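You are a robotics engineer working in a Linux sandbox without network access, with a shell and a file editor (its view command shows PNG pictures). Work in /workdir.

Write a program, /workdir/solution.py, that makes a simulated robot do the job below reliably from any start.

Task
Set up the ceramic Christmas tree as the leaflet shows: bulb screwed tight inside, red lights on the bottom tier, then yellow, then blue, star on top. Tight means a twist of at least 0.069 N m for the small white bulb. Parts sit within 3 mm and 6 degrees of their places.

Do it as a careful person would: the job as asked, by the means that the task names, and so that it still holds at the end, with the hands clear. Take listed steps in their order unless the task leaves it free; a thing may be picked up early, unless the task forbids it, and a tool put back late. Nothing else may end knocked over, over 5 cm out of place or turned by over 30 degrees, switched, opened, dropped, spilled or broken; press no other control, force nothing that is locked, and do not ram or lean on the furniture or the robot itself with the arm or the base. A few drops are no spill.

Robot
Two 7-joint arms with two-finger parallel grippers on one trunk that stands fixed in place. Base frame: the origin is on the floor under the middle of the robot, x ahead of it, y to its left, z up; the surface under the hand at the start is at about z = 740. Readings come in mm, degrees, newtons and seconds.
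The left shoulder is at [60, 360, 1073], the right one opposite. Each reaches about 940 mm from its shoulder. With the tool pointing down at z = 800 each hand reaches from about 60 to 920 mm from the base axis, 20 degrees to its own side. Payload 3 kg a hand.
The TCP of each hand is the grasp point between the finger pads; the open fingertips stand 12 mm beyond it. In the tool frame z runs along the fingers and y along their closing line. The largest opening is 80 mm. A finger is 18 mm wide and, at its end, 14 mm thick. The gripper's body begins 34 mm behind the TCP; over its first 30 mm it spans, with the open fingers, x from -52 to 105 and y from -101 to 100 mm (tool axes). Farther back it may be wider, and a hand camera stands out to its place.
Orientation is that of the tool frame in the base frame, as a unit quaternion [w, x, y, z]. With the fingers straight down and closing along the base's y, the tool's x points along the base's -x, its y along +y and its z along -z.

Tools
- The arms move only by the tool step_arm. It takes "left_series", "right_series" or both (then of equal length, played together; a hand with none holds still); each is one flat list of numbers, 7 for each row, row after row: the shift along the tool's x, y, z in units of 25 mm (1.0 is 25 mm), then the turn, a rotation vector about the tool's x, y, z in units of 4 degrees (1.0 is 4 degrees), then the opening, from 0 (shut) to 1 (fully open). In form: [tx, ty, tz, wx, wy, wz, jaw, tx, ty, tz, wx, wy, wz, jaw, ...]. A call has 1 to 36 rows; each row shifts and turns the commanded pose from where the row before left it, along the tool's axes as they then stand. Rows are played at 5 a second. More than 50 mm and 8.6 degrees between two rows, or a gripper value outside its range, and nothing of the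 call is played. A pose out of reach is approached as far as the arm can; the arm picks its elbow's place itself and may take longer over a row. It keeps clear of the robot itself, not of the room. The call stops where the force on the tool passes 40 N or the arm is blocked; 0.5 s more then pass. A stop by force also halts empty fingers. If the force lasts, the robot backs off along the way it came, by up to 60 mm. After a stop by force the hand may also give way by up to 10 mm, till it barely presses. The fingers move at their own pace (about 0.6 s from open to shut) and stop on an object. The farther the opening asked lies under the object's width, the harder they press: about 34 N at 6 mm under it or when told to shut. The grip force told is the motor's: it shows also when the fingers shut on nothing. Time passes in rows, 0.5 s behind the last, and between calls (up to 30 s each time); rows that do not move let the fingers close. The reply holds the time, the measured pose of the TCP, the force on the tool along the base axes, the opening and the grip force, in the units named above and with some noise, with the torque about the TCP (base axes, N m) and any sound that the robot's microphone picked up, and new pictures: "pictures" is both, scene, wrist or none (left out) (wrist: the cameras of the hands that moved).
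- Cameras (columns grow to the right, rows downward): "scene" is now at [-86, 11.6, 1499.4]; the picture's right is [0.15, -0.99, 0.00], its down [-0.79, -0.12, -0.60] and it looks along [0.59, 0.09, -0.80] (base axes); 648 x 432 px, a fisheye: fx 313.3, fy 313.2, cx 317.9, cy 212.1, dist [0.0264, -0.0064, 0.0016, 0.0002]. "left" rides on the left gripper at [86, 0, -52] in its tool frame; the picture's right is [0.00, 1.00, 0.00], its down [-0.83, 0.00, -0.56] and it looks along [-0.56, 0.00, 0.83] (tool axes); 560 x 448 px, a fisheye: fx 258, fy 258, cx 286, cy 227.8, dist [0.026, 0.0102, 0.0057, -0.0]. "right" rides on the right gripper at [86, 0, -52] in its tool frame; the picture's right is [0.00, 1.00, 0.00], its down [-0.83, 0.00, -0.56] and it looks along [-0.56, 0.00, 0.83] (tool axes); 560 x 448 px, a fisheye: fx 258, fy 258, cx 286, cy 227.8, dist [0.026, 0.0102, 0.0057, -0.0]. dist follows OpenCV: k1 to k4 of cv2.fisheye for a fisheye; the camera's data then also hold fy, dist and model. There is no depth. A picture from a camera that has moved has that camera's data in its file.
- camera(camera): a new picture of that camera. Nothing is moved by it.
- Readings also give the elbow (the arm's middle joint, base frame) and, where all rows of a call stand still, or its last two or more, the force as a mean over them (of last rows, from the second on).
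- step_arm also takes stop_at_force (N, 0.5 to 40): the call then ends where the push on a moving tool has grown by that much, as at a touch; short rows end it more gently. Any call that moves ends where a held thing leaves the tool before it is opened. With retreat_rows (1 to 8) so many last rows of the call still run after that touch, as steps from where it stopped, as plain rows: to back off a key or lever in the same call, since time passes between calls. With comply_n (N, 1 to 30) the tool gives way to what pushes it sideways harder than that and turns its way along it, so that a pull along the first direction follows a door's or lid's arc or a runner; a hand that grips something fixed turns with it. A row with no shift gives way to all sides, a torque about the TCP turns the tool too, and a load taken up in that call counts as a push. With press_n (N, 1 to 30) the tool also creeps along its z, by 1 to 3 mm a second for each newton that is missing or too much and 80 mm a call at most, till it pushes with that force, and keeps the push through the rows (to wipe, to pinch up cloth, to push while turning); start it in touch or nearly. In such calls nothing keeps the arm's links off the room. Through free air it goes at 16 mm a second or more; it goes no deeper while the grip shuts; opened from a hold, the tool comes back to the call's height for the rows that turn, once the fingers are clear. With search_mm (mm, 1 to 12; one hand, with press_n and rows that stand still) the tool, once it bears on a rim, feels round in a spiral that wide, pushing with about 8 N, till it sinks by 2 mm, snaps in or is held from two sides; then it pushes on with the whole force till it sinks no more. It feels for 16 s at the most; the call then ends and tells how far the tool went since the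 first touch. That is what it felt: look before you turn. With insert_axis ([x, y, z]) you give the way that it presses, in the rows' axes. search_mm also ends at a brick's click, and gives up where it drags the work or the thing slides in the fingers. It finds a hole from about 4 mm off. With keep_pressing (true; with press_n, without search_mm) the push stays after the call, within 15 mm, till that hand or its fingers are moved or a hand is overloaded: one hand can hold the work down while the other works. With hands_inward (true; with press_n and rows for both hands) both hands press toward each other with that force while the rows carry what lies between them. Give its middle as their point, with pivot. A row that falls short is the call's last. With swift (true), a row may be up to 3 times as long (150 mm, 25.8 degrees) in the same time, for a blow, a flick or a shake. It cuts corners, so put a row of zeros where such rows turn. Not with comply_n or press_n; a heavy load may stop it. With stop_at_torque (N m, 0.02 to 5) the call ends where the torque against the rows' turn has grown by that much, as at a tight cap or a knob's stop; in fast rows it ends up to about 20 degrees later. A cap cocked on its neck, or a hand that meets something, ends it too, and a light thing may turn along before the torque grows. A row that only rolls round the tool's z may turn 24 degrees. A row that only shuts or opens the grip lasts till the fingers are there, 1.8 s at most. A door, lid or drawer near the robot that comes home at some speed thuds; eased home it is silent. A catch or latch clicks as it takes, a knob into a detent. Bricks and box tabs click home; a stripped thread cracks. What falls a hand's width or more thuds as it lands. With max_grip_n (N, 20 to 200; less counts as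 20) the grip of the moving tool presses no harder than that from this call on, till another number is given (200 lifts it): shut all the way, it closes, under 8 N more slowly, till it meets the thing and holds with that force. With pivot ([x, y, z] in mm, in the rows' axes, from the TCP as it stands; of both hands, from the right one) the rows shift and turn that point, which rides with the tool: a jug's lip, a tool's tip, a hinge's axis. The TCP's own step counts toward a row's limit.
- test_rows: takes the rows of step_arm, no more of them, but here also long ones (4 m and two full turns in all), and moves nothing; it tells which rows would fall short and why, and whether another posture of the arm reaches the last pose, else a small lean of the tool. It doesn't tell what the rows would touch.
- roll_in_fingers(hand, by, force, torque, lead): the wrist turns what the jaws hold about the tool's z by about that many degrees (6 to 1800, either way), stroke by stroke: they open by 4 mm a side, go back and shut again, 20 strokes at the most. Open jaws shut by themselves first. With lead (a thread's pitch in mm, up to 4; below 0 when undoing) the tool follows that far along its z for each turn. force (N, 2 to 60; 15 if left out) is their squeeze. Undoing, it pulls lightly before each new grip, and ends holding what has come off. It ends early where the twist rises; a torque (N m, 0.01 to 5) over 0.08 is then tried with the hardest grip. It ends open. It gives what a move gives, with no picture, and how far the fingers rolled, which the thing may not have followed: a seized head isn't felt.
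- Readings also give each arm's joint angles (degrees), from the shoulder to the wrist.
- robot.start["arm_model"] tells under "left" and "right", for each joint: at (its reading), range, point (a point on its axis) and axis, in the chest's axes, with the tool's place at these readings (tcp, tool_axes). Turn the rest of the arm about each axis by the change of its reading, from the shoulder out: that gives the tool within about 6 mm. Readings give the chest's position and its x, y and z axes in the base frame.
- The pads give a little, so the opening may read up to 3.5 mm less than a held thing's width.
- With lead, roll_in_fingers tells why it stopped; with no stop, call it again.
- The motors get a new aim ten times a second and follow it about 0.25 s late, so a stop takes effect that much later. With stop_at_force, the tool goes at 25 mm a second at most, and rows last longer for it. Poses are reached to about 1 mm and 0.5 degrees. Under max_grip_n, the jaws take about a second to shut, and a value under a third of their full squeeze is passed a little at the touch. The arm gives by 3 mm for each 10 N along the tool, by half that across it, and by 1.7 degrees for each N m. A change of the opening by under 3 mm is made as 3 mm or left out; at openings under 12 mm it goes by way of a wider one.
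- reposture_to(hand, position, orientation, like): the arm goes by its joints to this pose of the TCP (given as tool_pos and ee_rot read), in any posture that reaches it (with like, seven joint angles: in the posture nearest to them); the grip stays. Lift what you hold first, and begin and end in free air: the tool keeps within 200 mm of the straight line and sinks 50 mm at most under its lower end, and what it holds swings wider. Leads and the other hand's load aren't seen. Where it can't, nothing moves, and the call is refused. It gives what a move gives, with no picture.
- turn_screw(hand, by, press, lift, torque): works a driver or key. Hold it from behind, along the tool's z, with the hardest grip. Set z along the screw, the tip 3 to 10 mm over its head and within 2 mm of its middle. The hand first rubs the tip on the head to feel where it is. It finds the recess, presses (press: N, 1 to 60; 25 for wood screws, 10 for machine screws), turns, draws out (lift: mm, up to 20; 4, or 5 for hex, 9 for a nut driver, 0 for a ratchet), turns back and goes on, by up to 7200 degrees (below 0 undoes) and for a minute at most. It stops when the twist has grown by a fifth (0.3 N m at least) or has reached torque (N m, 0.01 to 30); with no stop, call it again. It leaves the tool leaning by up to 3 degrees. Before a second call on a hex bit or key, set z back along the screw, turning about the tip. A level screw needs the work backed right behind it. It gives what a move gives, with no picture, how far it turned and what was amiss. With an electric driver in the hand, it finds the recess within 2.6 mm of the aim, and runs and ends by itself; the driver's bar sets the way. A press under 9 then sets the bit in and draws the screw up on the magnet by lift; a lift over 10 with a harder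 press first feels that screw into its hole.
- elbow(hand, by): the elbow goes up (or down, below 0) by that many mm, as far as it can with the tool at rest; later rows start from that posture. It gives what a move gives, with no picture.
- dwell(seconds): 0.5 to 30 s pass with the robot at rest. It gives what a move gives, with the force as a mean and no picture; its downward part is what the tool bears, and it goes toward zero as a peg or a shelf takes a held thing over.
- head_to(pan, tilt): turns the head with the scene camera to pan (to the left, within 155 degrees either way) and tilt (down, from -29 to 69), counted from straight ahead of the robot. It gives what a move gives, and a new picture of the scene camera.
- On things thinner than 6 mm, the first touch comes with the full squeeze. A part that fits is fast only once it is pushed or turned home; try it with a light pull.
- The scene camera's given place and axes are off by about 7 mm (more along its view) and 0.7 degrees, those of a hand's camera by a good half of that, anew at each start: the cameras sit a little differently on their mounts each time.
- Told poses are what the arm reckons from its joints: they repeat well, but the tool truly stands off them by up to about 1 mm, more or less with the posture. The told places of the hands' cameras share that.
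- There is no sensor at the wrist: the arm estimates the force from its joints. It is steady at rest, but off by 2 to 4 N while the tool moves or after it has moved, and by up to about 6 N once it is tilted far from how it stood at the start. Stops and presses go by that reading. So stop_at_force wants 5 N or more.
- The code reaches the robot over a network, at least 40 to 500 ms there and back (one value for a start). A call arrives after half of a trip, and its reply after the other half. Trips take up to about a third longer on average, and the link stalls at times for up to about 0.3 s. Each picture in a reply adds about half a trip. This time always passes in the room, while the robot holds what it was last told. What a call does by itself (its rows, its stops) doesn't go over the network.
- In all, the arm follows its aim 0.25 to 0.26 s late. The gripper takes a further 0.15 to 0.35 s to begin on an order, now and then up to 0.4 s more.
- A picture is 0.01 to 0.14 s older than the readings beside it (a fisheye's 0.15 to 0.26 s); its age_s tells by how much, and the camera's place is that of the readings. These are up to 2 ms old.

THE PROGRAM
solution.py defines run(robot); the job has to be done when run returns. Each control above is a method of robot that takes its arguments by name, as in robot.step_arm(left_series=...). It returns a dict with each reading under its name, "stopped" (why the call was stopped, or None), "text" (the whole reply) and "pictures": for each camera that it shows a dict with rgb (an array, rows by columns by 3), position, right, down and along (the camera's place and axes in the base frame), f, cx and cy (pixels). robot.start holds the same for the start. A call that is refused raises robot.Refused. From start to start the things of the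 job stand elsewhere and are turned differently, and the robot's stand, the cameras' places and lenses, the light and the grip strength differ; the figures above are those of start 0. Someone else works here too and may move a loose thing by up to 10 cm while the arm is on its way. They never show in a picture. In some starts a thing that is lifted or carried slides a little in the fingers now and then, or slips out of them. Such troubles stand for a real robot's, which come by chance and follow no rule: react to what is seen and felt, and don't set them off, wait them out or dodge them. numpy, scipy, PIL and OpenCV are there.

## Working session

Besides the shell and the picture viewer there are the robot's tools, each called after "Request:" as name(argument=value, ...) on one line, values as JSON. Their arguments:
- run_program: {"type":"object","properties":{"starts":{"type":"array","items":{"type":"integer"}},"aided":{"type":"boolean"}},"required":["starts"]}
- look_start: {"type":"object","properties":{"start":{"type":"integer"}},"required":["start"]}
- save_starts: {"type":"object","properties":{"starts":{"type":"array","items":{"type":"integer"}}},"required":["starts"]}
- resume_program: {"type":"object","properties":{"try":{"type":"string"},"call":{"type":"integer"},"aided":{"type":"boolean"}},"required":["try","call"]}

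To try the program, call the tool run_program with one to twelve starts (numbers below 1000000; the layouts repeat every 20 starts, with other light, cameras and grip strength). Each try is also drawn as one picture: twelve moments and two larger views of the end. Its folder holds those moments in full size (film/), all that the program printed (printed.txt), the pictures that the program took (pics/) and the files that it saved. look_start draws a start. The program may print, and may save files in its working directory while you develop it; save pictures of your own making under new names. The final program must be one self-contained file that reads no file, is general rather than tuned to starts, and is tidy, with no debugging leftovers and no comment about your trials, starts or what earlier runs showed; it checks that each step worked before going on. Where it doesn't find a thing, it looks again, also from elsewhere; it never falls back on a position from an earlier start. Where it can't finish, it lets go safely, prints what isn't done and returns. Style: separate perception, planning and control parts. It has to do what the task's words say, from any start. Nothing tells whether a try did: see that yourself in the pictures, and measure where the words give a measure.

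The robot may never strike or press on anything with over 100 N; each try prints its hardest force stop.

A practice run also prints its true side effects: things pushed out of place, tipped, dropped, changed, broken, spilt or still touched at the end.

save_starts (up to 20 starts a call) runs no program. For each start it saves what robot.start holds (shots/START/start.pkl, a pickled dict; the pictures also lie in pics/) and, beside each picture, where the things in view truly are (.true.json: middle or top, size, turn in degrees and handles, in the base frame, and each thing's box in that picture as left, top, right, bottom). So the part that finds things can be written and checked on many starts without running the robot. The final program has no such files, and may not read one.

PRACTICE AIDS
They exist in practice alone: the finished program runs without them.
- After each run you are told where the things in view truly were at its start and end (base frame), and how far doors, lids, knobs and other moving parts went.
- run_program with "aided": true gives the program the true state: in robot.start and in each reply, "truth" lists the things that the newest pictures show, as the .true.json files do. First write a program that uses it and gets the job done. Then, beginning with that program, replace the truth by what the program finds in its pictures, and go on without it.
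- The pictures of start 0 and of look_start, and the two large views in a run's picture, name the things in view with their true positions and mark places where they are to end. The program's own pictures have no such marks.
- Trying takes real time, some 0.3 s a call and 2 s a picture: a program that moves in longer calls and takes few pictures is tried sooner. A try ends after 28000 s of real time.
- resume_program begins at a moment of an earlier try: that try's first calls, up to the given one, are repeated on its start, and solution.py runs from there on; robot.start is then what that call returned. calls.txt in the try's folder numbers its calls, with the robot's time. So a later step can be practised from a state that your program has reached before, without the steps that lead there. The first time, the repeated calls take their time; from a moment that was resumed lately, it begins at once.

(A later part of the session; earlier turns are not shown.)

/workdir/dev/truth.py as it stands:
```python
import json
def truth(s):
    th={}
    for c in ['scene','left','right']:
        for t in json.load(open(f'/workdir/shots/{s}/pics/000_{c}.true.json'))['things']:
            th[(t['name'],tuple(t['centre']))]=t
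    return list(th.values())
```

```bash
cd /workdir/dev; cat src/50_control.py src/55_skills.py
```

```text
# ======================================================================================
# Control
# ======================================================================================

class Link:
    """Calls the robot and keeps its newest readings."""

    def __init__(self, robot):
        self.robot, self.readings = robot, dict(robot.start)

    def call(self, tool, **arguments):
        try:
            reply = getattr(self.robot, tool)(**arguments)
        except self.robot.Refused as refusal:
            raise Refusal(f"{tool} was refused: {refusal}") from None
        self.readings.update(reply)
        return reply


class Hand:
    """One arm with its gripper and its camera."""

    ROWS_PER_CALL = 36
    LONGEST_SWING = 50      # of any joint but the last, in one change of posture
    FREE_AIR = TABLE_HEIGHT + 295

    def __init__(self, link, side):
        self.link, self.side = link, side
        self.arm = Arm(link.robot.start, side)
        self.mount = CAMERA_MOUNT
        self.opening = FULLY_OPEN
        self.load = self.grip = None    # the thing it holds, and how
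        self.hold = None                # that thing's pose in the tool frame

    def reading(self, name):
        return np.array(self.link.readings[f"{self.side}_{name}"], float)

    @property
    def pose(self):
        w, x, y, z = self.reading("ee_rot")
        return Pose(self.reading("tool_pos"), Rotation.from_quat([x, y, z, w]).as_matrix())

    @property
    def posture(self):
        return self.reading("joint angles")

    @property
    def width(self):
        return float(self.reading("grip_width"))

    def carried(self):
        """What it holds, in the tool frame."""
        return self.load and Thing(self.load.name, self.load.shape, self.hold)

    def call(self, tool, **arguments):
        reply = self.link.call(tool, **arguments)
        if self.load and (self.width < 2 or "left the tool" in (reply["stopped"] or "")):
            name, self.load = self.load.name, None
            raise Setback(f"the {name} part slipped out of the fingers")
        return reply

    def play(self, steps, pictures="none", **options):
        """Plays steps (shift, rotation); gives the last reply."""
        rows = [[*shift / 25, *rotation / 4, self.opening / FULLY_OPEN]
                for shift, rotation in steps]
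        for first in range(0, len(rows), self.ROWS_PER_CALL):
            batch = rows[first:first + self.ROWS_PER_CALL]
            reply = self.call(
                "step_arm", **{f"{self.side}_series": np.ravel(batch).tolist()}, **options,
                pictures=pictures if first + len(batch) == len(rows) else "none")
            if reply["stopped"]:
                break
        return reply

    def steps_through(self, poses, step, turn_step):
        path = [self.pose]
        for pose in poses:
            path += path[-1].path_to(pose, step, turn_step)
        return [a.step_to(b) for a, b in zip(path, path[1:])]

    def pause(self, rows):
        return [(np.zeros(3), np.zeros(3))] * rows

    def move(self, *poses, step=25, turn_step=8, settle=0, tolerance=4, **options):
        """Goes through the poses in straight lines."""
        reply = self.play(self.steps_through(poses, step, turn_step) + self.pause(settle), **options)
        if reply["stopped"]:
            raise Setback(f"the {self.side} hand was stopped: {reply['stopped']}")
        if "out of reach" in reply["text"] and np.linalg.norm(poses[-1].p - self.pose.p) > tolerance:
            raise Setback(f"the {self.side} arm doesn't reach there")
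        return reply

    def feel(self, *poses, force=7, step=5):
        """Goes slowly through the poses till it meets something; tells how far it fell short."""
        self.play(self.steps_through(poses, step, 4), stop_at_force=force)
        return np.linalg.norm(poses[-1].p - self.pose.p)

    def reposture(self, q):
        """Lets the arm find its own way to the posture; tells whether it found one."""
        pose = self.arm.pose(q)
        x, y, z, w = Rotation.from_matrix(pose.R).as_quat().tolist()
        try:
            reply = self.call("reposture_to", hand=self.side, position=pose.p.tolist(),
                              orientation=[w, x, y, z], like=q.tolist())
        except Refusal:
            return False
        if reply["stopped"]:
            raise Setback(f"the {self.side} arm was stopped: {reply['stopped']}")
        return True

    def swing(self, first, last):
        """Goes from one posture to the other. Low down, the tool is led along the planned path."""
        p, R, _, _ = self.arm.chain(np.linspace(first, last, 11))
        if p[:, 2].min() < self.FREE_AIR or not self.reposture(last):
            turns = np.degrees(Rotation.from_matrix(R[1:] @ R[:-1].swapaxes(1, 2)).magnitude())
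            rows = 10 * max(np.linalg.norm(np.diff(p, axis=0), axis=1).max() / 45, turns.max() / 8)
            self.move(*map(self.arm.pose, np.linspace(first, last, 2 + int(rows))[1:]),
                      step=49, turn_step=8.5, tolerance=40)
            if np.abs(self.posture - last).max() > 12:      # the arm has chosen another elbow
                for q in self.arm.swivel(self.posture, last, 15):
                    self.reposture(q)
        if np.linalg.norm(self.pose.p - p[-1]) > 10:
            raise Setback(f"the {self.side} arm didn't arrive")

    def follow(self, postures):
        """Goes through the postures by straight moves of the joints."""
        for start, goal in itertools.pairwise([self.posture, *postures]):
            count = 1 + int(np.abs(goal - start)[:6].max() / self.LONGEST_SWING)
            for first, last in itertools.pairwise(np.linspace(start, goal, count + 1)):
                self.swing(first, last)

    def set_opening(self, opening, **options):
        self.opening = opening
        self.play(self.pause(1), **options)

    def grasp(self, thing, grip, force):
        """Shuts the fingers on the thing, and checks that they have it."""
        self.set_opening(0, max_grip_n=force)
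        if not grip.widths[0] < self.width < grip.widths[1]:
            raise Setback(f"the fingers didn't get hold of the {thing.name} part")
        self.load, self.grip = thing, grip
        self.hold = grip.centred(self.pose.inverse() @ thing.pose)

    def release(self):
        self.load = None
        self.set_opening(self.grip.opening)

    def twist(self, torque, pitch):
        """Screws in what is between the fingers; tells whether the torque was reached."""
        reply = self.call("roll_in_fingers", hand=self.side, by=1800, force=15, torque=torque,
                          lead=pitch)
        self.opening = self.width
        return "rose to the torque" in reply["text"]

    def look(self, *poses, **options):
        """Goes through the poses, comes to rest and takes a picture."""
        reply = self.move(*poses, settle=2, pictures="wrist", **options)
        return View(reply["pictures"][self.side], self.pose, self.mount,
                    self.width - 3 * bool(self.load))    # the pads bulge round what they hold


class Crew:
    """The two hands at work in the scene; only one of them is away from its rest at a time."""

    GENTLE, FIRM = 20, 200      # limits of the grip force
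    UNSEEN = Thing("anything", TABLE, Pose((0, 0, TABLE_HEIGHT + 235)))
    SURVEY = [(400, 380, 0, 72), (610, 380, 0, 78), (610, 120, 0, 78), (400, 120, 0, 72)]
    FURTHER = [(500, 540, -30, 80), (720, 250, 0, 90), (670, 0, -45, 85), (450, 250, -60, 90)]
    NUDGES = [[(0, 0)], [(0, 0), (1.7, 0), (-1.7, 0)],
              [(0, 0), (0, 1.5), (0, -1.5), (3.2, 0), (-3.2, 0)],
              [(0, 0), (1.7, 1.5), (-1.7, 1.5), (1.7, -1.5), (-1.7, -1.5)]]

    def __init__(self, robot):
        link = Link(robot)
        self.hands = {side: Hand(link, side) for side in SIDES}
        self.arms = {side: hand.arm for side, hand in self.hands.items()}
        self.scene = None
        self.aim = None     # where the tool was last bound for
        self.random = np.random.default_rng(0)

    @property
    def planner(self):
        return Planner(self.arms, self.scene)

    def other(self, hand):
        return self.hands[OTHER_SIDE[hand.side]]

    # ---- Getting about

    def space(self, hand, keep_high=False):
        other = self.other(hand)
        things = arm_as_things(other.arm, other.posture, other.pose, other.width)
        things += self.scene.things([hand.load]) if self.scene else []
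        things += [self.UNSEEN] if keep_high or not self.scene else []
        return Space(hand.arm, things, hand.width, hand.carried())

    def travel(self, hand, posture, keep_high=False):
        if np.abs(hand.posture - posture).max() > 1:
            hand.follow(self.space(hand, keep_high).transit(hand.posture, posture))

    def reach(self, hand, pose, keep_high=False):
        """Goes to the pose, if that can be done; tells whether it could."""
        scores, postures = self.space(hand, keep_high).rate([[pose]])
        if np.isfinite(scores[0]):
            self.travel(hand, postures[0], keep_high)
        return np.isfinite(scores[0])

    def park(self, hand):
        """Takes the hand to its rest; with a load it waits farther from the table's edge."""
        inward = Pose((480, SIDES[hand.side] * 430, TABLE_HEIGHT + 330), DOWN)
        if not (hand.load and self.reach(hand, inward, keep_high=True)):
            self.travel(hand, hand.arm.rest)

    def begin(self, way, opening=None):
        """Brings a hand to the beginning of the way, and gives that hand."""
        hand, self.aim = self.hands[way.side], way.route[-1]
        self.park(self.other(hand))
        if opening:
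            hand.set_opening(opening)
        self.travel(hand, way.posture)
        return hand

    def withdraw(self):
        """Takes the hands out of tight places, and to their rests."""
        for hand in self.hands.values():
            if self.space(hand).posture_gap(hand.posture[None])[0] < 15:
                if hand.load:
                    hand.feel(hand.pose.moved(40 * Z), force=12)
                else:
                    hand.set_opening(min(hand.width + 6, FULLY_OPEN))
                    hand.feel(back(hand.pose, 50), force=12)
        for hand in sorted(self.hands.values(), key=lambda hand: -hand.pose.p[2]):
            self.park(hand)

    # ---- Looking round

    def look_from(self, hand, x, y, heading, elevation):
        """Brings the camera high over the table; y and heading count toward the hand's side."""
        sign = SIDES[hand.side]
        R = pointing(sign * heading, 55.7 - elevation) @ CAMERA_MOUNT.R
        camera = Pose((x, sign * y, TABLE_HEIGHT + 395), R)
        return self.reach(hand, camera @ CAMERA_MOUNT.inverse(), keep_high=True)

    def prepare(self):
        """Clears the view and finds how the cameras sit on the hands."""
        for hand in self.hands.values():
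            hand.move(Pose((*hand.pose.p[:2], TABLE_HEIGHT + 380), hand.pose.R))
        for hand in self.hands.values():
            self.park(hand)
        for hand in self.hands.values():
            views = []
            for y in (200, 330, 80):
                self.look_from(hand, 340, y, 0, 115)
                for opening in (20, 50, 80):
                    hand.set_opening(opening)
                    views.append(hand.look())
                mount, quality = fit_mount(views)
                if quality > 0.8:
                    break
            hand.mount = mount
            self.park(hand)

    def views_from(self, stations, scatter):
        views = []
        for hand in self.hands.values():
            if not hand.load:
                hand.set_opening(FULLY_OPEN)
            for station in stations:
                if self.look_from(hand, *station + scatter * self.random.uniform(-1, 1, 4)
                                  * (40, 40, 30, 5)):
                    views.append(hand.look())
            self.park(hand)
        return views

    def survey(self):
        """Finds all things anew; looks from further places while any of them is missing."""
        views, trouble = [], None
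        for stations, scatter in ((self.SURVEY, 0), (self.FURTHER, 0), (self.SURVEY, 1)):
            views += self.views_from(stations, scatter)
            try:
                scene = self.scene or Scene(views)
                scene.update(views, [hand.load for hand in self.hands.values() if hand.load])
                self.scene, trouble = scene, None
                if scene.complete():
                    break
            except Setback as setback:
                trouble = setback
        if trouble:
            raise trouble

    # ---- Small parts

    def take(self, pick, grip):
        """Picks a part up; gives the hand, or None if a closer look calls for another plan."""
        hand, part = self.begin(pick, grip.opening), pick.goal
        far, near = pick.route[:2]
        views = [hand.look(far)]
        self.scene.confirm(part, views)
        views.append(hand.look(near))
        part.views += views
        self.scene.refind(part, part.views)
        pick = self.planner.pick(hand.side, part, grip, least=0.3, near=pick.route[-1])
        if not pick:
            hand.move(far)
            if len(part.views) > 6:
                raise Setback(f"the {part.name} part can't be got at")
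            return None
        tool = pick.route[-1]
        part.pose = tool @ grip.pose
        hand.move(back(tool, 30))
        if hand.feel(tool) > 3:
            raise Setback(f"the fingers met something at the {part.name} part")
        self.scene.refine(part, views + [hand.look()])
        hand.grasp(part, grip, self.GENTLE)
        self.scene.loose.remove(part)
        hand.move(tool.moved(20 * Z), step=6)
        hand.move(tool.moved(50 * Z))
        return hand

    def measure_hold(self, hand):
        """Shows the held part to the other hand's camera, to learn how it sits in the fingers."""
        observer, sign = self.other(hand), SIDES[hand.side]
        for place in ((400, 0, TABLE_HEIGHT + 320), (360, 0, TABLE_HEIGHT + 380)):
            shown = Pose(place, turn(X, -45 * sign) @ DOWN)
            if self.reach(hand, shown):
                break
        else:
            raise Setback("there is no room to inspect the part")
        watching = Pose(place, turn(X, 45 * sign) @ pointing(90 * sign)).stepped((25, 0, -65))
        holders = {}
        for pose in (shown, shown.stepped(rotation=180 * Z)):
            if self.reach(hand, pose) and self.reach(observer, watching):
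                own = hand.look()
                holders.update({own: own.tool, observer.look().behind(own.screens): own.tool})
            self.park(observer)
        hold = search_hold(holders, hand.load.name, hand.hold, hand.grip.height)
        hand.load.pose, hand.hold = hand.load.pose @ hand.hold.inverse() @ hold, hold

    def keeps_hold(self, hand, views, others=(), in_doubt=False):
        """Tells whether the held part has slid no more than a little, and takes that much up."""
        hold, quality = follow_hold(views, hand.load.name, hand.hold, hand.grip.height, others)
        if quality < 0.45:
            return in_doubt
        kept = np.linalg.norm(hold.p - hand.hold.p) < 2.5
        if kept:
            hand.hold = hold
        return kept

    def push_in(self, hand, place, roll, nudges, measured):
        """Lowers the held part into the place; tells whether it went in, or else draws it back.

        The nudges shift the aim, first of all in the direction that the hand's camera judges worst.
        """
        far, near, beside, *_ = put_route(tool_for(place, roll, hand.hold))
        across, slack = beside.R[:, 1], 3 if hand.load.name == "bulb" else 2.2
        hand.move(beside, step=12)
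        for nudge in np.array(nudges) @ (np.cross(across, Z), across):
            *_, above, _, _, tool = put_route(tool_for(place.moved(nudge), roll, hand.hold))
            hand.move(above, step=12)
            if hand.feel(tool, force=6, step=3) < slack and self.keeps_hold(
                    hand, [hand.look()], [Thing("hole", HOLE, place)], in_doubt=measured):
                return True
            if not self.keeps_hold(hand, [hand.look(above, step=6)], in_doubt=True):
                break
        hand.move(near, far)
        return False

    def insert(self, hand):
        """Puts the held part into its place; tells whether there was a way to."""
        scene, part = self.scene, hand.load
        if hand.grip not in GRIPS[part.name]:
            return False
        host = scene.base if part.name == "bulb" else scene.tree
        seen_end_on = part.name != "bulb" and part.pose.tilt > 45
        for attempt, nudges in enumerate(self.NUDGES):
            if measured := attempt > 0 or seen_end_on:
                self.measure_hold(hand)
            put = self.planner.put(hand.side, part.name, hand.grip, hand.hold, least=0.3)
            if not put:
                return False
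            self.begin(put)
            views = [hand.look(pose) for pose in put.route[:2]]
            scene.refind(host, [view.behind([Thing(part.name, part.shape, view.tool @ hand.hold)])
                                for view in views])
            if (self.keeps_hold(hand, views) or attempt > 0) and self.push_in(
                    hand, scene.places(part.name)[put.goal], put.roll, nudges, measured):
                far, near = put_route(hand.pose)[:2]
                hand.release()
                hand.move(back(hand.pose, 35), step=10)
                scene.accept(part.name, put.goal, [hand.look(near), hand.look(far)])
                return True
        raise Setback(f"the {part.name} part doesn't go in")

    def put_aside(self, hand):
        """Puts the held part down on a free spot."""
        part = hand.load
        way = self.planner.aside(hand.side, part, hand.grip, hand.hold)
        if not way:
            raise Setback(f"there is no room to put the {part.name} part down")
        self.begin(way)
        tool = way.route[-1]
        hand.move(tool.moved(50 * Z), tool.moved(12 * Z))
        hand.feel(tool.moved(-1.5 * Z), force=5, step=3)
        part.pose, part.views = way.goal, []
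        hand.release()
        self.scene.loose.append(part)
        hand.move(way.route[2], step=8)
        self.scene.refind(part, [hand.look(pose) for pose in way.route[1::-1]])

    def screw_bulb(self):
        """Turns the bulb till it is tight, and feels whether it has gone all the way in."""
        scene, grip = self.scene, SCREWING_GRIP
        bulb = Thing("bulb", BULB, scene.places("bulb")[None])
        bare = copy.copy(scene)
        bare.bulb_in = False
        way = best_of(Planner(self.arms, bare).pick(side, bulb, grip) for side in self.arms)
        if not way:
            raise Setback("no hand reaches the bulb in its socket")
        hand = self.begin(way, grip.opening + 4)
        scene.refind(scene.base, [hand.look(pose) for pose in way.route[:2]])
        tool = Pose(scene.base.pose.apply((BULB_ON_THREAD + grip.height) * Z), way.route[-1].R)
        hand.move(back(tool, 35))
        if hand.feel(tool) > 3:
            raise Setback("the fingers met something at the bulb")
        hand.set_opening(0, max_grip_n=self.GENTLE)
        if hand.width < grip.widths[0]:
            scene.bulb_in = False
            raise Setback("the bulb is not in its socket")
        if not any(hand.twist(BULB_TORQUE, BULB_PITCH) for _ in range(4)):
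            raise Setback("the bulb doesn't get tight")
        hand.move(back(tool, 40))
        hand.set_opening(0)
        top = scene.base.pose.p[2] + BULB_TIGHT + BULB.height
        hand.feel(Pose((*tool.p[:2], top + FINGERTIP - 6), tool.R), force=5, step=3)
        proud = hand.pose.p[2] - FINGERTIP - top
        hand.move(way.route[0])
        if abs(proud) > 4:
            raise Setback("the bulb has not gone all the way in")

    # ---- The tree and the base

    def carry(self, thing, way, lift, on_base=False):
        """Carries the tree or the base along the way; the base is looked at first if it is the goal."""
        scene, grip, goal = self.scene, CARRYING_GRIPS[thing.name], way.goal
        hand = self.begin(way, grip.opening + 4)
        far, tool = way.route[:2]
        if on_base and not scene.tree_up:
            over = back(way.route[-1], 110)
            views = [hand.look(over), hand.look(over.stepped((40, 0, 30)))]
            scene.refind(scene.base, views)
            goal = Pose(scene.tree_place().p, goal.R)
        views = [hand.look(far)]
        scene.refind(thing, views)
        views.append(hand.look(back(tool_for(thing.pose, way.roll, grip.pose), 45)))
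        scene.refind(thing, views)
        tool, origin = tool_for(thing.pose, way.roll, grip.pose), thing.pose
        hand.move(back(tool, 40))
        if hand.feel(tool) > 3:
            raise Setback(f"the fingers met something at the {thing.name}")
        hand.grasp(thing, grip, self.FIRM)
        try:
            self.set_down(hand, goal, lift)
        except Setback:
            if hand.load:
                self.set_down(hand, origin, lift, exact=False)
            raise

    def set_down(self, hand, goal, lift, exact=True):
        """Brings the held tree or base to the goal, lets go of it and checks where it stands."""
        thing = hand.load
        target = goal @ hand.hold.inverse()
        path = carry_route(hand.pose, target, max(hand.pose.p[2], target.p[2]) + lift)
        hand.move(path[0], step=8)
        hand.move(*path[1:-1], step=14, turn_step=6)
        for _ in range(4):
            if thing.name == "tree":
                hand.hold = tree_in_hand(hand.look(), self.scene.filled, hand.hold)
            target = goal @ hand.hold.inverse()
            hand.move(target.moved(min(lift, 14) * Z), step=10)
            hand.feel(target.moved(-4 * Z), step=3)
            if hand.pose.p[2] < target.p[2] + 4.5 or not exact:
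                break
            hand.move(target.moved(14 * Z), step=6)
        else:
            raise Setback(f"the {thing.name} doesn't go down into its place")
        thing.pose = hand.pose @ hand.hold
        hand.release()
        self.scene.refind(thing, [hand.look(back(target, distance), step=12) for distance in (45, 110)])
```

```bash
cd /workdir/dev; cat ls0.py; cat t_late2.py; cat x7.py; cat x8.py; ls ../runs | tail -12; ls ../runs/037_start35; cat ../runs/037_start35/printed.txt | head -40
```

```text
from t_late2 import *
STARS={0:(614,-265,754),6:(488,-143,754),11:(580,-412,754),14:(444,-404,748),17:(404,-347,745),24:(529,-248,754),27:(430,-157,745),33:(399,-210,745)}
def surveys(s):
    run='035_start%d'%s; st,L=load(run); ms=state_mounts(C,run); V=views(C,L,'survey',None,ms); groups=[]
    for v in V:
        if groups and v.call-groups[-1][-1].call<12 and len(groups[-1])<8: groups[-1].append(v)
        else: groups.append([v])
    ST=states(run); return [(g,scene_of(C,([d for k,d in ST if k<g[0].call] or [ST[0][1]])[-1])) for g in groups]
if __name__=='__main__':
  rows=[]
  for s in STARS:
    G=surveys(s); g,S=G[1]; p=[t for t in G[1][1].loose if t.name=='star']; c=np.array(STARS[s],float)
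    for k,d in states('035_start%d'%s)[:2]: print(s,k,[(np.round(C.Thing(n,C.SHAPES[n],C.Pose(*p)).middle),int(C.Pose(*p).tilt)) for n,p in d['loose'] if n=='star'])
    if s in(17,27,33,14): g,S=G[-3]
    vs=sorted([v for v in g if v.frames(c[None])[0]],key=lambda v:np.linalg.norm(v.camera.p-c))[:4]; row=[]
    for v in vs:
        u=v.project(c); im=cv2.getRectSubPix(v.rgb,(44,44),tuple(map(float,u))); m=cv2.getRectSubPix(np.float32(v.map('gold')),(44,44),tuple(map(float,u)))
        row+=[cv2.resize(im[...,::-1],(132,132),interpolation=cv2.INTER_CUBIC),cv2.resize(np.uint8(np.dstack([m]*3)*255),(132,132),interpolation=0)]
    while len(row)<8: row.append(row[0]*0)
    rows.append(np.hstack(row))
  cv2.imwrite('a.png',np.vstack(rows))
from shp0 import *
import glob,re,time
def later_surveys(run):
    st,L=load(run); ST=states(run); ms=state_mounts(C,run)
    lines=open(f'/workdir/runs/{run}/log.txt').read().split('\n')
    V=views(C,L,'survey',None,ms); groups=[]
    for v in V:
        if groups and v.call-groups[-1][-1].call<12 and len(groups[-1])<8: groups[-1].append(v)
        else: groups.append([v])
    for g in groups[1:]:
        before=[d for k,d in ST if k<g[0].call]
        if before and len(g)>=6: yield g,scene_of(C,before[-1])
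if __name__=='__main__':
    runs=sorted(p.split('/')[-1] for p in glob.glob('/workdir/runs/03[1234]_*'))
    runs=runs[int(sys.argv[1])::2] if sys.argv[1] in '01' else sys.argv[1:]
    for run in runs:
        s=run
        for V,S in later_surveys(run):
            t0=time.time()
            try: tree,filled=C.find_tree(V,S.height,[S.leaflet],S.filled)
            except C.Setback as e: s+=' | %d FAIL'%V[0].call; continue
            d,r=S.tree.pose.step_to(tree.pose)
            s+=' | %d d%.1f z%.1f r%.1f t%.1f %s%s'%(V[0].call,np.hypot(*d[:2]),d[2],r[2],tree.pose.tilt,'+%s'%sorted(filled-S.filled) if filled-S.filled else '',' -%s'%sorted(S.filled-filled) if S.filled-filled else '')
        print(s,flush=True)
from t_late2 import *
from core import *
run='036_start22'; st,L=load(run)
def ok_index(L):
    return [i+1 for i,x in enumerate(L) if not isinstance(x[2],str)]
ix=ok_index(L); V=at(C,run,[ix[946],ix[947]],L); S=scene_at(C,run,948); I=[]
for vs in (V,V[-1:],V[:1]): p,q=S.fit(S.tree,vs); print(q,p.p-S.tree.pose.p)
for v in V:
    im=v.rgb.copy()
    for k in S.filled:
        for f,P,n in edges_of(HOLE_PARTS[k],[S.tree])(v,seat(S.tree,k)):
            for u in v.project(P): cv2.circle(im,tuple(np.int32(np.round(u))),0,(255,0,255),-1)
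    I.append(im[::-1,::-1,::-1])
cv2.imwrite('a.png',np.hstack(I))
from t_late2 import *
from core import *
import random
for run in sys.argv[1:]:
    st,L=load(run); ix=[i+1 for i,x in enumerate(L) if not isinstance(x[2],str)]; f=open(f'/workdir/runs/{run}/cases.pkl','rb'); cs=[]
    while True:
        try: cs.append(pickle.load(f))
        except EOFError: break
    ST=states(run); out=run[-7:]
    for a,b in zip(cs,cs[1:]+[None]):
        if a['kind']=='refind' and a['name'] in('tree','base') and len(a['views'])==2:
            d=[d for k,d in ST if k<=a['views'][0][0]][-1]; e=[e for e in d['hands'].values() if e['load']]
            if not e: continue
            name,_,g,hold=e[0]['load']; hold=Pose(*(b['prior'] if b and b['kind']=='follow_hold' else hold))
            V=at(C,run,[c for c,_ in a['views']],L)
            for v,(c,o) in zip(V,a['views']): v.screens=hand_as_things(v.tool,o,HAND_BLOCKS[:1])
            S=scene_of(C,d); S.filled=a['filled']; t=getattr(S,a['name']); R=[]
            for W in (V,[v.behind([Thing(name,SHAPES[name],v.tool@hold)]) for v in V]):
                t.pose=Pose(*a['prior']); p,q=S.fit(t,W); t.pose=p; R.append((p,q,S.fit(t,W[-1:])[1]))
            out+=' %s %.2f>%.2f,%.2f(%.1f)'%(name[0],R[0][1],R[1][1],R[1][2],np.linalg.norm(R[0][0].apply(HOLES)-R[1][0].apply(HOLES),axis=1).max())
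    print(out,flush=True)
036_start28
036_start29
036_start32
036_start36
037_start21
037_start26
037_start28
037_start30
037_start31
037_start35
037_start36
037_start38
calls.txt
cases.pkl
film
film.png
log.txt
pics
printed.txt
record.pkl
solution.py
states.jsonl
Looking again: the red part slipped out of the fingers.
Looking again: the red part slipped out of the fingers.
Looking again: the blue part slipped out of the fingers.
Looking again: no blue part is in sight.
Looking again: no blue part is in sight.
Looking again: no blue part is in sight.
Looking again: no blue part is in sight.
Looking again: no blue part is in sight.
Looking again: no blue part is in sight.
Looking again: no blue part is in sight.
Looking again: no blue part is in sight.
Not done: blue, star
real 5078 s, cpu 809 s
```

```bash
cd /workdir/dev; cat src/42_grips.py
```

```text
# ---- Grips, and the choice of hand, grip and place

class Grip:
    """A way to hold a thing: its pose in the tool frame and its width between the pads.

    The pads meet its axis at the height, at that point of the tool frame. With a positive slant
    its lower end turns toward the hand's camera. A slight skew goes away as the fingers close;
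    with a skew of 90 they take it by its ends. A flat thing is turned in line with the pads.
    """

    def __init__(self, width, height, point, slant=0, roll=0, skew=0, flat=False):
        R = turn(Y, slant) @ DOWN @ turn(X, skew) @ turn(Z, roll)
        self.pose = Pose(point - height * R[:, 2], R)
        self.height, self.flat, self.cost = height, flat, min(abs(skew), 45) / 10
        self.widths, self.opening = (width - 4.5, width + 3), width + 9 + abs(skew) % 90 / 3

    def centred(self, hold):
        """The thing's pose in the tool frame, once the pads have closed on it."""
        contact = hold.apply(self.height * Z)
        axis = unit(hold.axis * (1, 0, 1)) if abs(hold.axis[1]) < 0.5 else hold.axis
        hold = adjusted(hold, np.r_[-contact[1] * Y, np.degrees(np.cross(hold.axis, axis))], contact)
        if self.flat:
            hold = hold.stepped(rotation=-np.degrees(np.arctan(hold.R[1, 0] / hold.R[1, 1])) * Z)
        return hold


def lying_grip(name, slant, height, width=None, **more):
    """A grip on a lying part, with the pads' lower corners as near the floor as they may go."""
    lean, radius = slant % 180 - 90, LYING_HEIGHTS[name]
    side, slope = (1 if lean > 0 else -1), np.tan(np.radians(abs(lean))) + 1e-6
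    rise = min(radius - 0.8, 7)
    middle = (min(rise / slope, 18 * np.hypot(1, slope) - rise * slope) - rise * slope) / 2
    point = (9 * side, 0, FINGERTIP) - turn(Y, lean) @ (side * middle, 0, rise)
    return Grip(width or 2 * radius, height, point, slant, **more)


def rough_grips(name):
    """Grips at any skew round the bulk of a lying part, which may turn as the fingers close."""
    points = np.vstack(SHAPES[name].pieces)
    for skew, (slant, shift) in itertools.product(range(0, 360, 15), (
            (90, 0), (90, 4), (90, -4), (90, 6.5), (90, -6.5), (75, 0), (105, 0), (60, 0), (120, 0))):
        grip = lying_grip(name, slant, BULK[name], skew=skew, roll=90 * (name == "star"))
        along, across, _ = grip.pose.moved(shift * X).apply(points).T
        first, last = np.sort(across[np.abs(along) < 16])[[0, -1]]
        grip.pose = grip.pose.moved((shift, -(first + last) / 2, 0))
        grip.widths, grip.opening = (grip.widths[0], last - first + 5), last - first + 9
        grip.cost = abs(shift) / 4 + 2 * abs(np.sin(np.radians(2 * skew)))
        yield grip


# Grips with which a part can be put in its place, and further ones that only serve to move it.
GRIPS = {"bulb": [lying_grip("bulb", slant, 27) for slant in (-70, -80, -90)]
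         + [Grip(21, 27, 7 * Z, slant) for slant in (50, 30, 0, -45)],
         "star": [Grip(10, 33, 4 * Z, slant, flat=True) for slant in (30, 15, 0, -30)]
         + [lying_grip("star", slant, height, width, roll=90)
            for height, width in ((40, 39), (22, 33)) for slant in (-75, -90, -60)]}
SPARE_GRIPS = {"bulb": [lying_grip("bulb", side * slant, 27, skew=skew) for skew in (0, 22, -22)
                        for slant in (90, 70, 110, 125) for side in (1, -1)]
               + [lying_grip("bulb", slant, 24, 47, skew=90) for slant in (90, 65, 115)],
               "star": [lying_grip("star", slant, 40, 39, roll=90) for slant in (90, 65, 115, -115)]}
for colour in COLOURS:
    GRIPS[colour] = ([Grip(11.6, 20, 8 * Z, slant) for slant in (30, 20, 10, 0)]
                     + [lying_grip(colour, slant, 20.5) for slant in (-70, -80, -90)]
                     + [Grip(11.6, 20, 8 * Z, -45)])
    SPARE_GRIPS[colour] = (
        [lying_grip(colour, slant, 20, skew=skew) for skew in (0, 22, -22)
         for slant in (80, 70, 60, 50, 100, 110, 120, -100, -110, -120, -130, -136)]
        + [lying_grip(colour, slant, 17, 34, skew=skew) for skew in (90, -90)
           for slant in (90, 70, 55, 45, 40, 110)]
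        + [lying_grip(colour, slant, height, skew=skew) for height in (17, 14.5)
           for skew in (0, 11, -11) for slant in (90, -90)]
        + [Grip(11.6, 20, 8 * Z, -25)])
ROUGH_GRIPS = {name: list(rough_grips(name)) for name in BULK}
CARRYING_GRIPS = {"tree": Grip(35, 156, 0 * Z), "base": Grip(58, 39, 8 * Z)}
SCREWING_GRIP = Grip(21, 32, 0 * Z)

# A way for a hand: to which goal, at what roll about the goal's axis, and through which poses.
# The last of them is the tool's pose at the goal; the posture is that for the first.
Way = collections.namedtuple("Way", "goal roll route score side posture", defaults=[None] * 3)


def back(tool, distance, up=0):
    """The tool drawn back along its fingers, and raised."""
    return tool.stepped(-distance * Z).moved(up * Z)


def pick_route(tool):
    return [back(tool, *step) for step in
            ((110, 0), (40, 0), (20, 0), (10, 0), (0, 50), (0, 25), (0, 10), (0, 0))]


def put_route(tool):
    return [back(tool, *step) for step in
            ((50, 80), (35, 35), (15, 22), (0, 14), (35, 0), (15, 0), (0, 0))]


def carry_route(tool, target, height):
    """From one pose to the other, at that height of the TCP."""
    first, last = (Pose((*pose.p[:2], height), R) for pose, R in
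                   ((tool, straightened(tool).R), (target, target.R)))
    shift, rotation = first.step_to(last)
    return [first.stepped(shift * k / 4, rotation * k / 4) for k in range(5)] + [target]


def straightened(pose):
    """The pose, turned so that its axis is plumb."""
    plumb = Z * np.sign(pose.axis[2])
    return Pose(pose.p, turn(np.degrees(np.cross(pose.axis, plumb))) @ pose.R)


def tool_for(goal, roll, hold):
    """The tool's pose when what it holds is at the goal, rolled about its own axis."""
    return goal.stepped(rotation=roll * Z) @ hold.inverse()


def best_of(ways):
    return max(filter(None, ways), key=lambda way: way.score, default=None)


class Planner:
    """Chooses among the ways to take and to place things, with the other arm at rest."""

    AMPLE = -1.5        # the score of a way that needs no bettering
    ROLLS = range(0, 360, 15)

    def __init__(self, arms, scene, ignored=()):
        self.arms, self.scene, self.ignored = arms, scene, ignored

    def choose(self, side, ways, opening, without=(), least=1.5, costs=0):
        """The best of the ways that keep the least gap to all things, or None."""
        if not ways:
            return None
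        other = self.arms[OTHER_SIDE[side]]
        resting = arm_as_things(other, other.rest, other.pose(other.rest), FULLY_OPEN)
        space = Space(self.arms[side], self.scene.things([*without, *self.ignored]) + resting,
                      opening)
        scores, postures = space.rate([way.route for way in ways], least)
        scores -= np.add(costs, [self.drawback(way.route[-1]) for way in ways])
        k = scores.argmax()
        if np.isfinite(scores[k]):
            return ways[k]._replace(score=scores[k], side=side, posture=postures[k])
        return None

    def drawback(self, tool):
        """Jaws that aren't level count against a pose, as does a mishap there; two rule it out."""
        steps = (np.linalg.norm(tool.step_to(pose), axis=1) / (25, 35) for pose in self.scene.mishaps)
        mishaps = sum(np.exp(-step @ step) for step in steps)
        return 10 * abs(tool.R[2, 1]) + 3 * mishaps if mishaps < 1.5 else np.inf

    def pick(self, side, part, grip, least=1.5, near=None):
        """The best way to grip the part from above; with near, only ways close to that pose."""
        if part.name == "star":
            frame, rolls = part.pose, (0, 180)
        else:
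            frame, rolls = Pose.along(part.pose.p, part.pose.axis), self.ROLLS
        sunk = self.scene.floor_under(part.middle) - part.points()[:, 2].min()
        frame = frame.moved(np.clip(sunk, 0, 2) * Z)
        tools = {roll: tool_for(frame, roll, grip.pose) for roll in rolls}
        ways = [Way(part, roll, pick_route(tool)) for roll, tool in tools.items()
                if tool.axis[2] < -0.62 and not (near and np.linalg.norm(near.step_to(tool)[1]) > 25)]
        return self.choose(side, ways, grip.opening, [part], least)

    def picks(self, part, grips, least=1.5):
        """All ways to take the part, each with its grip."""
        for grip, side in itertools.product(grips, self.arms):
            if pick := self.pick(side, part, grip, least):
                yield pick, grip

    def put(self, side, name, grip, hold=None, least=1.5):
        """The best way to set a small part into a place that is meant for it."""
        ways = [Way(key, roll, put_route(tool_for(place, roll, hold or grip.pose)))
                for key, place in self.scene.places(name).items()
                for roll in ((0, 180) if name == "star" else self.ROLLS)]
        return self.choose(side, ways, grip.opening, least=least)

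    def direct_pick(self, part):
        """The best way to take the part so that it can be put in its place, with its grip."""
        best, grips = (-np.inf, None), GRIPS[part.name]
        for pick, grip in self.picks(part, grips):
            if put := self.put(pick.side, part.name, grip):
                score = pick.score + put.score - grips.index(grip) / 3
                if score > best[0]:
                    best = (score, (pick, grip))
                if score > 2 * self.AMPLE:
                    break
        return best[1]

    def best_pick(self, part, grips, least):
        """The best way to take the part at all, with its grip."""
        return max(self.picks(part, grips, least),
                   key=lambda pair: pair[0].score - pair[1].cost, default=None)

    def obstacle_to(self, part, grips, least):
        """A loose part or the tree that has to go before the part can be taken, or None."""
        def frees(count):
            return any(Planner(self.arms, self.scene, near[:count]).picks(part, grips, least))

        near = [thing for thing in (*self.scene.loose, self.scene.tree)
                if thing is not part and thing.distance(part.middle) < 200]
        near.sort(key=lambda thing: (thing is self.scene.tree, thing.distance(part.middle)))
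        if not frees(len(near)):
            return None
        return next((thing for count, thing in enumerate(near, 1) if frees(count)), None)

    def tree_turn(self, part):
        """A pose for the tree, turned so that the part can be put in, or None."""
        best = (-np.inf, None)
        for pick, grip in self.picks(part, GRIPS[part.name]):
            for angle in sorted(range(-165, 181, 15), key=abs)[1:]:
                pose = self.scene.tree.pose.stepped(rotation=angle * Z)
                put = Planner(self.arms, self.scene.with_tree_at(pose)).put(
                    pick.side, part.name, grip, least=2)
                if put and put.score - abs(angle) / 60 > best[0]:
                    best = (put.score - abs(angle) / 60, pose)
            if best[1]:
                break
        return best[1]

    def carry(self, thing, goals, lift):
        """The best way to carry the tree or the base, upright, to one of the poses."""
        if thing is self.scene.tree and not self.scene.empty_holes("star"):
            return None     # the hand would come down on the star
        grip, ways = CARRYING_GRIPS[thing.name], []
        for goal, roll in itertools.product(goals, self.ROLLS):
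            tool, target = (tool_for(pose, roll, grip.pose) for pose in (thing.pose, goal))
            path = carry_route(tool, target, max(tool.p[2], target.p[2]) + lift)
            ways.append(Way(goal, roll, [back(tool, 110), tool, *path]))
        return best_of(self.choose(side, ways, grip.opening, [thing]) for side in self.arms)

    def free_spots(self, thing, radius, room):
        """Level spots on the tray and the table with that room round a thing, the nearest first."""
        scene = self.scene
        local = grid(np.arange(radius - TABLE_FRONT, 131, 15), np.arange(-420, 421, 15), [0])
        beyond = (np.abs(local) - TRAY.high)[:, :2].max(1)
        local[:, 2] = -TRAY_HEIGHT * (beyond > 0)
        spots = scene.tray.pose.apply(local[(beyond < -min(radius, 50)) | (beyond > radius + 5)])
        spots = spots[spots[:, 0] > 320]
        for other, height in itertools.product(scene.things([thing]), (8, 25)):
            if not other.floor:
                spots = spots[other.distance(spots + height * Z) > radius + room]
        return spots[np.argsort(np.linalg.norm(spots - thing.pose.p, axis=1))]

    def aside(self, side, part, grip, hold):
        """A way to put a part down: standing or lying as its pose tells, or else just as it is held."""
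        axis, all_round = part.pose.axis, np.arange(0, 360, 30)
        if part.pose.tilt > 45:
            level = turn(Z, -heading_of(axis)) @ turn(unit(np.cross(Z, axis)), 90 - part.pose.tilt)
            headings = np.arange(-105, 106, 15)
            natural = (level @ part.pose.R, headings, abs(headings) / 60)
        else:
            natural = (straightened(part.pose).R, all_round, 0)
        return (self.spot_for(side, part, grip, hold, *natural)
                or self.spot_for(side, part, grip, hold, DOWN @ hold.R, all_round, 0))

    def spot_for(self, side, part, grip, hold, R, headings, costs):
        """A way to a spot where, if possible, either hand can take the part with the plainest grip."""
        scene, turned = self.scene, Pose(R=R)
        low = [Thing(part.name, part.shape, turned),
               *hand_as_things(turned @ hold.inverse(), grip.opening)]
        resting = Pose((*-BULK[part.name] * R[:2, 2], -min(t.points()[:, 2].min() for t in low)), R)
        spots = self.free_spots(part, 25, 20)
        for thing, room in ((scene.base, 170), (scene.tree, 130), (scene.leaflet, 130)):
            spots = spots[thing.distance(spots + 10 * Z) > room]
        best = (-1, None)
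        for spot in spots[::max(1, len(spots) // 25)]:
            goals = [Pose(spot, turn(Z, heading)) @ resting for heading in headings]
            ways = [Way(goal, 0, pick_route(goal.moved(Z) @ hold.inverse())) for goal in goals]
            if way := self.choose(side, ways, grip.opening, costs=costs):
                moved = Thing(part.name, part.shape, way.goal)
                grip_then = next(self.picks(moved, GRIPS[part.name]), (None, grip))[1]
                hands = sum(pick.score > -4 for pick, _ in self.picks(moved, [grip_then]))
                best = max(best, (hands, way), key=lambda pair: pair[0])
                if hands == 2:
                    break
        return best[1]

    def tree_aside(self, part):
        """The best way to set the tree down far from the part and clear of the base."""
        tree = self.scene.tree
        spots = [spot for spot in self.free_spots(tree, 90, 12)
                 if flat_distance(spot, part.middle) > 280
                 and flat_distance(spot, self.scene.base.pose.p) > 200]
        goals = [Pose(spot, straightened(tree.pose).R) for spot in spots[:60:6]]
        return next(filter(None, (self.carry(tree, [goal], 90) for goal in goals)), None)

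    def steadier_base(self):
        """A pose near by where the base stands more surely on the tray or off it, or None."""
        scene, base = self.scene, self.scene.base
        shifts = grid(*[np.arange(-40, 41, 5)] * 2, [0])
        shifts = shifts[np.argsort(np.linalg.norm(shifts, axis=1))]
        spots = base.pose.p + shifts[np.linalg.norm(shifts, axis=1) <= 40]
        beyond = (np.abs(scene.tray.pose.local(spots)) - TRAY.high)[:, :2].max(1)
        support = np.where(beyond > 65, 40, np.minimum(-beyond, 40))
        if support[0] > 30:
            return None
        for other in scene.things([base]):
            if not other.floor:
                support[other.distance(np.c_[spots[:, :2], np.full(len(spots), scene.height + 18)])
                        < 68] = -100
        best = spots[support.argmax()]
        if support.max() < max(support[0] + 10, 8):
            return None
        return Pose((*best[:2], scene.floor_under(best)), straightened(base.pose).R)

    def parts_in_the_way(self):
        """The loose parts that would be out of reach with the tree on its base."""
        future = self.scene.with_tree_at(self.scene.tree_place())
        future.filled = set(range(len(HOLES) - 1))
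        planner = Planner(self.arms, future)
        return [part for part in self.scene.loose
                if future.tree.distance(part.points()).min() < 8
                or not any(planner.picks(part, GRIPS[part.name] + SPARE_GRIPS[part.name]))]
```

```bash
cd /workdir/dev; grep -n "" ../runs/037_start35/log.txt | sed -n '/^[0-9]*:.*\b9[0-4][0-9]\b/p' | head -60; sed -n 915,945p ../runs/037_start35/calls.txt | cut -c1-220; cat rec.py; cat shp0.py | head -40
```

```text
115: 404   905    refind tree d(-2.3,-1.0,-0.9) t0.0 q0.77
116: 404   905    follow (-0.1,0.0,-0.3) q1.00
117: 407   909    feel short (0.1,0.6,0.2) dF(1.4,1.0,0.3)
118: 408   910    follow (-0.0,0.0,0.0) q1.00
119: 412   916    accepted 4 q1.00
120: 412   916 TAKE red right g0 (634,-204,764) t0 s-0.4
121: 418   932    confirm red d(-1.5,5.0,0.1) t0.4 q1.00
122: 419   934    refind red d(-0.3,-3.1,2.7) t0.2 q1.02
123: 421   937    feel short (0.5,-0.0,-0.0) dF(0.6,0.0,0.5)
124: 422   938    refine red d(0.1,0.1,0.0) t0.4 q0.93
125: 423   940    grasp w10.8 off(-0.2,0.0,-0.0) a0.0
126: 425   943  INSERT
127: 428   948    refind tree d(0.2,-1.3,0.0) t0.0 q0.96
128: 428   948    follow (-0.2,0.1,0.5) q0.97
288: 909  1776    confirm blue d(2.2,2.5,-0.0) t0.5 q1.00
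289: 910  1778    refind blue d(-2.1,-0.1,4.3) t0.0 q1.07
290: 912  1781    feel short (0.5,0.5,-0.5) dF(-0.3,-0.3,0.1)
291: 913  1782    refine blue d(-0.3,-0.0,0.9) t0.1 q0.74
292: 914  1784    grasp w10.8 off(0.6,-0.0,-1.5) a0.2
293: 916  1787  INSERT
294: 923  1798    refind tree d(1.8,1.8,0.0) t0.0 q0.93
295: 923  1798    follow (0.1,-0.0,0.2) q1.00
296: 926  1802    feel short (-0.7,0.3,5.8) dF(1.1,-0.3,-0.4)
297: 927  1804    follow (-0.2,0.1,-0.1) q1.00
298: 928  1806  STATION
299: 931  1812    stopped: stopped (right hand): the held thing left the tool; the commanded pose is now the measured one
300: 931  1812 !! the blue part slipped out of the fingers q0.93
301: 933  1815 SURVEY
915 1785.6 s step_arm
916 1786.8 s step_arm
917 1788.2 s step_arm
918 1790.1 s step_arm
919 1791.5 s reposture_to
920 1793.4 s step_arm
921 1794.6 s reposture_to
922 1795.9 s step_arm
923 1797.6 s step_arm
924 1799.3 s step_arm
925 1800.4 s step_arm
926 1802.1 s step_arm
927 1803.5 s step_arm
928 1805.5 s step_arm
929 1807.8 s step_arm
930 1809.9 s step_arm
931 1811.5 s reposture_to
932 1813.3 s reposture_to
933 1814.9 s reposture_to
934 1816.4 s step_arm
935 1818.3 s reposture_to
936 1819.4 s step_arm
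937 1821.0 s reposture_to
938 1822.6 s reposture_to
939 1823.7 s step_arm
940 1825.2 s reposture_to
941 1826.2 s step_arm
942 1828.0 s reposture_to
943 1829.8 s reposture_to
944 1830.9 s step_arm
945 1833.0 s reposture_to
import pickle,cv2,numpy as np,sys
sys.path.insert(0,'/workdir/dev')
np.set_printoptions(suppress=True,linewidth=200)
def unpack(r):
    if isinstance(r,str): return r
    r=dict(r); r['pictures']={k:dict(p,rgb=cv2.imdecode(p['rgb'],1)) for k,p in r['pictures'].items()}; return r
def load(run):
    f=open(f'/workdir/runs/{run}/record.pkl','rb'); start=pickle.load(f); L=[]
    while True:
        try: L.append(pickle.load(f))
        except Exception: break
    return start,L
def toolpose(C,r,h):
    w,x,y,z=r[h+'_ee_rot']; return C.Pose(r[h+'_tool_pos'],C.Rotation.from_quat([x,y,z,w]).as_matrix())
def views(C,L,where,hand=None,mounts=None):
    out=[]
    for i,(tool,k,r,stack) in enumerate(L):
        if isinstance(r,str) or where not in stack or not r['pictures']: continue
        r=unpack(r)
        for h,p in r['pictures'].items():
            if h=='scene' or (hand and h!=hand): continue
            v=C.View(p,toolpose(C,r,h),mounts[h] if mounts else C.CAMERA_MOUNT,r[h+'_grip_width']); v.side=h; v.call=i+1; v.reply=r; out.append(v)
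    return out
import glob,json
from truth import truth
RUNS=sorted(p.split('/')[-1] for p in glob.glob('/workdir/runs/01[45]_start*'))
def short(n):
    for k in('red','yellow','blue','star','bulb','base','tree'):
        if k in n: return k
    return n
def mounts_of(C,run):
    m,ds=pickle.load(open('/workdir/dev/fing2.pkl','rb'))
    return {h:C.CAMERA_MOUNT.stepped(ds[run,h][:3],ds[run,h][3:6]) for h in('left','right')}
def stnum(run): return int(run.split('start')[1])
def states(run): return [json.loads(l) for l in open(f'/workdir/runs/{run}/states.jsonl')]
def state_mounts(C,run): return {h:C.Pose(*e['mount']) for h,e in states(run)[0][1]['hands'].items()}
def scene_of(C,d):
    s=C.Scene.__new__(C.Scene)
    for n in ("tray","leaflet","tree","base"): setattr(s,n,C.Thing(n,C.SHAPES[n],C.Pose(*d[n])))
    s.tray.floor=True
    s.table=C.Thing("table",C.TABLE,s.tray.pose.stepped(-C.TRAY_HEIGHT*C.Z),floor=True)
    s.racks=[C.Thing("rack",r,s.tray.pose) for r in C.RACKS]
    s.loose=[C.Thing(n,C.SHAPES[n],C.Pose(*p)) for n,p in d["loose"]]
    s.mishaps=[]; s.filled,s.bulb_in,s.held=set(d["filled"]),d["bulb_in"],d["held"]
    return s
def at(C,run,calls,L=None,n0=0):
    L=L or load(run)[1]; ms=state_mounts(C,run); out=[]
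    for c in calls:
        r=unpack(L[c-1-n0][2])
        for h,p in r['pictures'].items():
            v=C.View(p,toolpose(C,r,h),ms[h],r[h+'_grip_width']); v.side=h; v.call=c; v.reply=r; out.append(v)
    return out
def scene_at(C,run,n): return scene_of(C,[d for k,d in states(run) if k<=n][-1])
def tr(v,key): return [t for t in v.reply['truth'] if key in t['name']]
from t_surv import *
BA=pickle.load(open('ba2.pkl','rb'))
def old(run,st,tag=None):
    out=[]
    for p in pickle.load(open(f'/workdir/runs/{run}/shots.pkl','rb')):
        if p['cam']=='scene' or (tag is not None and p['tag']!=tag): continue
        h=p['cam']; d=BA[st,h][0]; v=View(p,toolpose(C,p['state'],h),CAMERA_MOUNT.stepped(d[:3],d[3:]),p['state'][h+'_grip_width']); v.tag=p['tag']; v.side=h; out.append(v)
    return out
def crops(V,things,size=60,out=420,n=4,f='a.png'):
    I=[]
    for v,t in zip(V,things if isinstance(things,list) else [things]*len(V)):
        c=v.project(t.middle); half=size*258/np.linalg.norm(v.camera.p-t.middle); k=out/2/half
        A=np.array([[k,0,out/2-k*c[0]],[0,k,out/2-k*c[1]]]); im=cv2.warpAffine(v.rgb,A,(out,out),flags=cv2.INTER_CUBIC)
        P=v.project(t.pose.apply(HOLES)) if t.name=='holes' else np.vstack([v.project(p) for _,p,_ in edges_of(t.name)(v,t.pose)])
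        for u in P@A[:,:2].T+A[:,2]: cv2.circle(im,tuple(np.int32(np.round(u))),1,(255,0,255) if t.name!='red' else (0,255,255),-1)
        I.append(im[::-1,::-1])
    while len(I)%n: I.append(I[0]*0)
    cv2.imwrite(f,np.vstack([np.hstack(I[k:k+n]) for k in range(0,len(I),n)])[...,::-1])
if __name__=='__main__':
    V=old('013_start0',0); print([(v.tag,v.side[0]) for v in V])
    V=[v for v in V if v.tag=='base']+old('006_start0',0)[5:6]
    t=Thing('base',BASE,Pose((552,-7,749))); t.pose,q=fit_thing(V[:-1],t,(2,2,.01,.01,.01,.01)); print(t.pose.p,q)
    crops(V,t,75,540,3)
```

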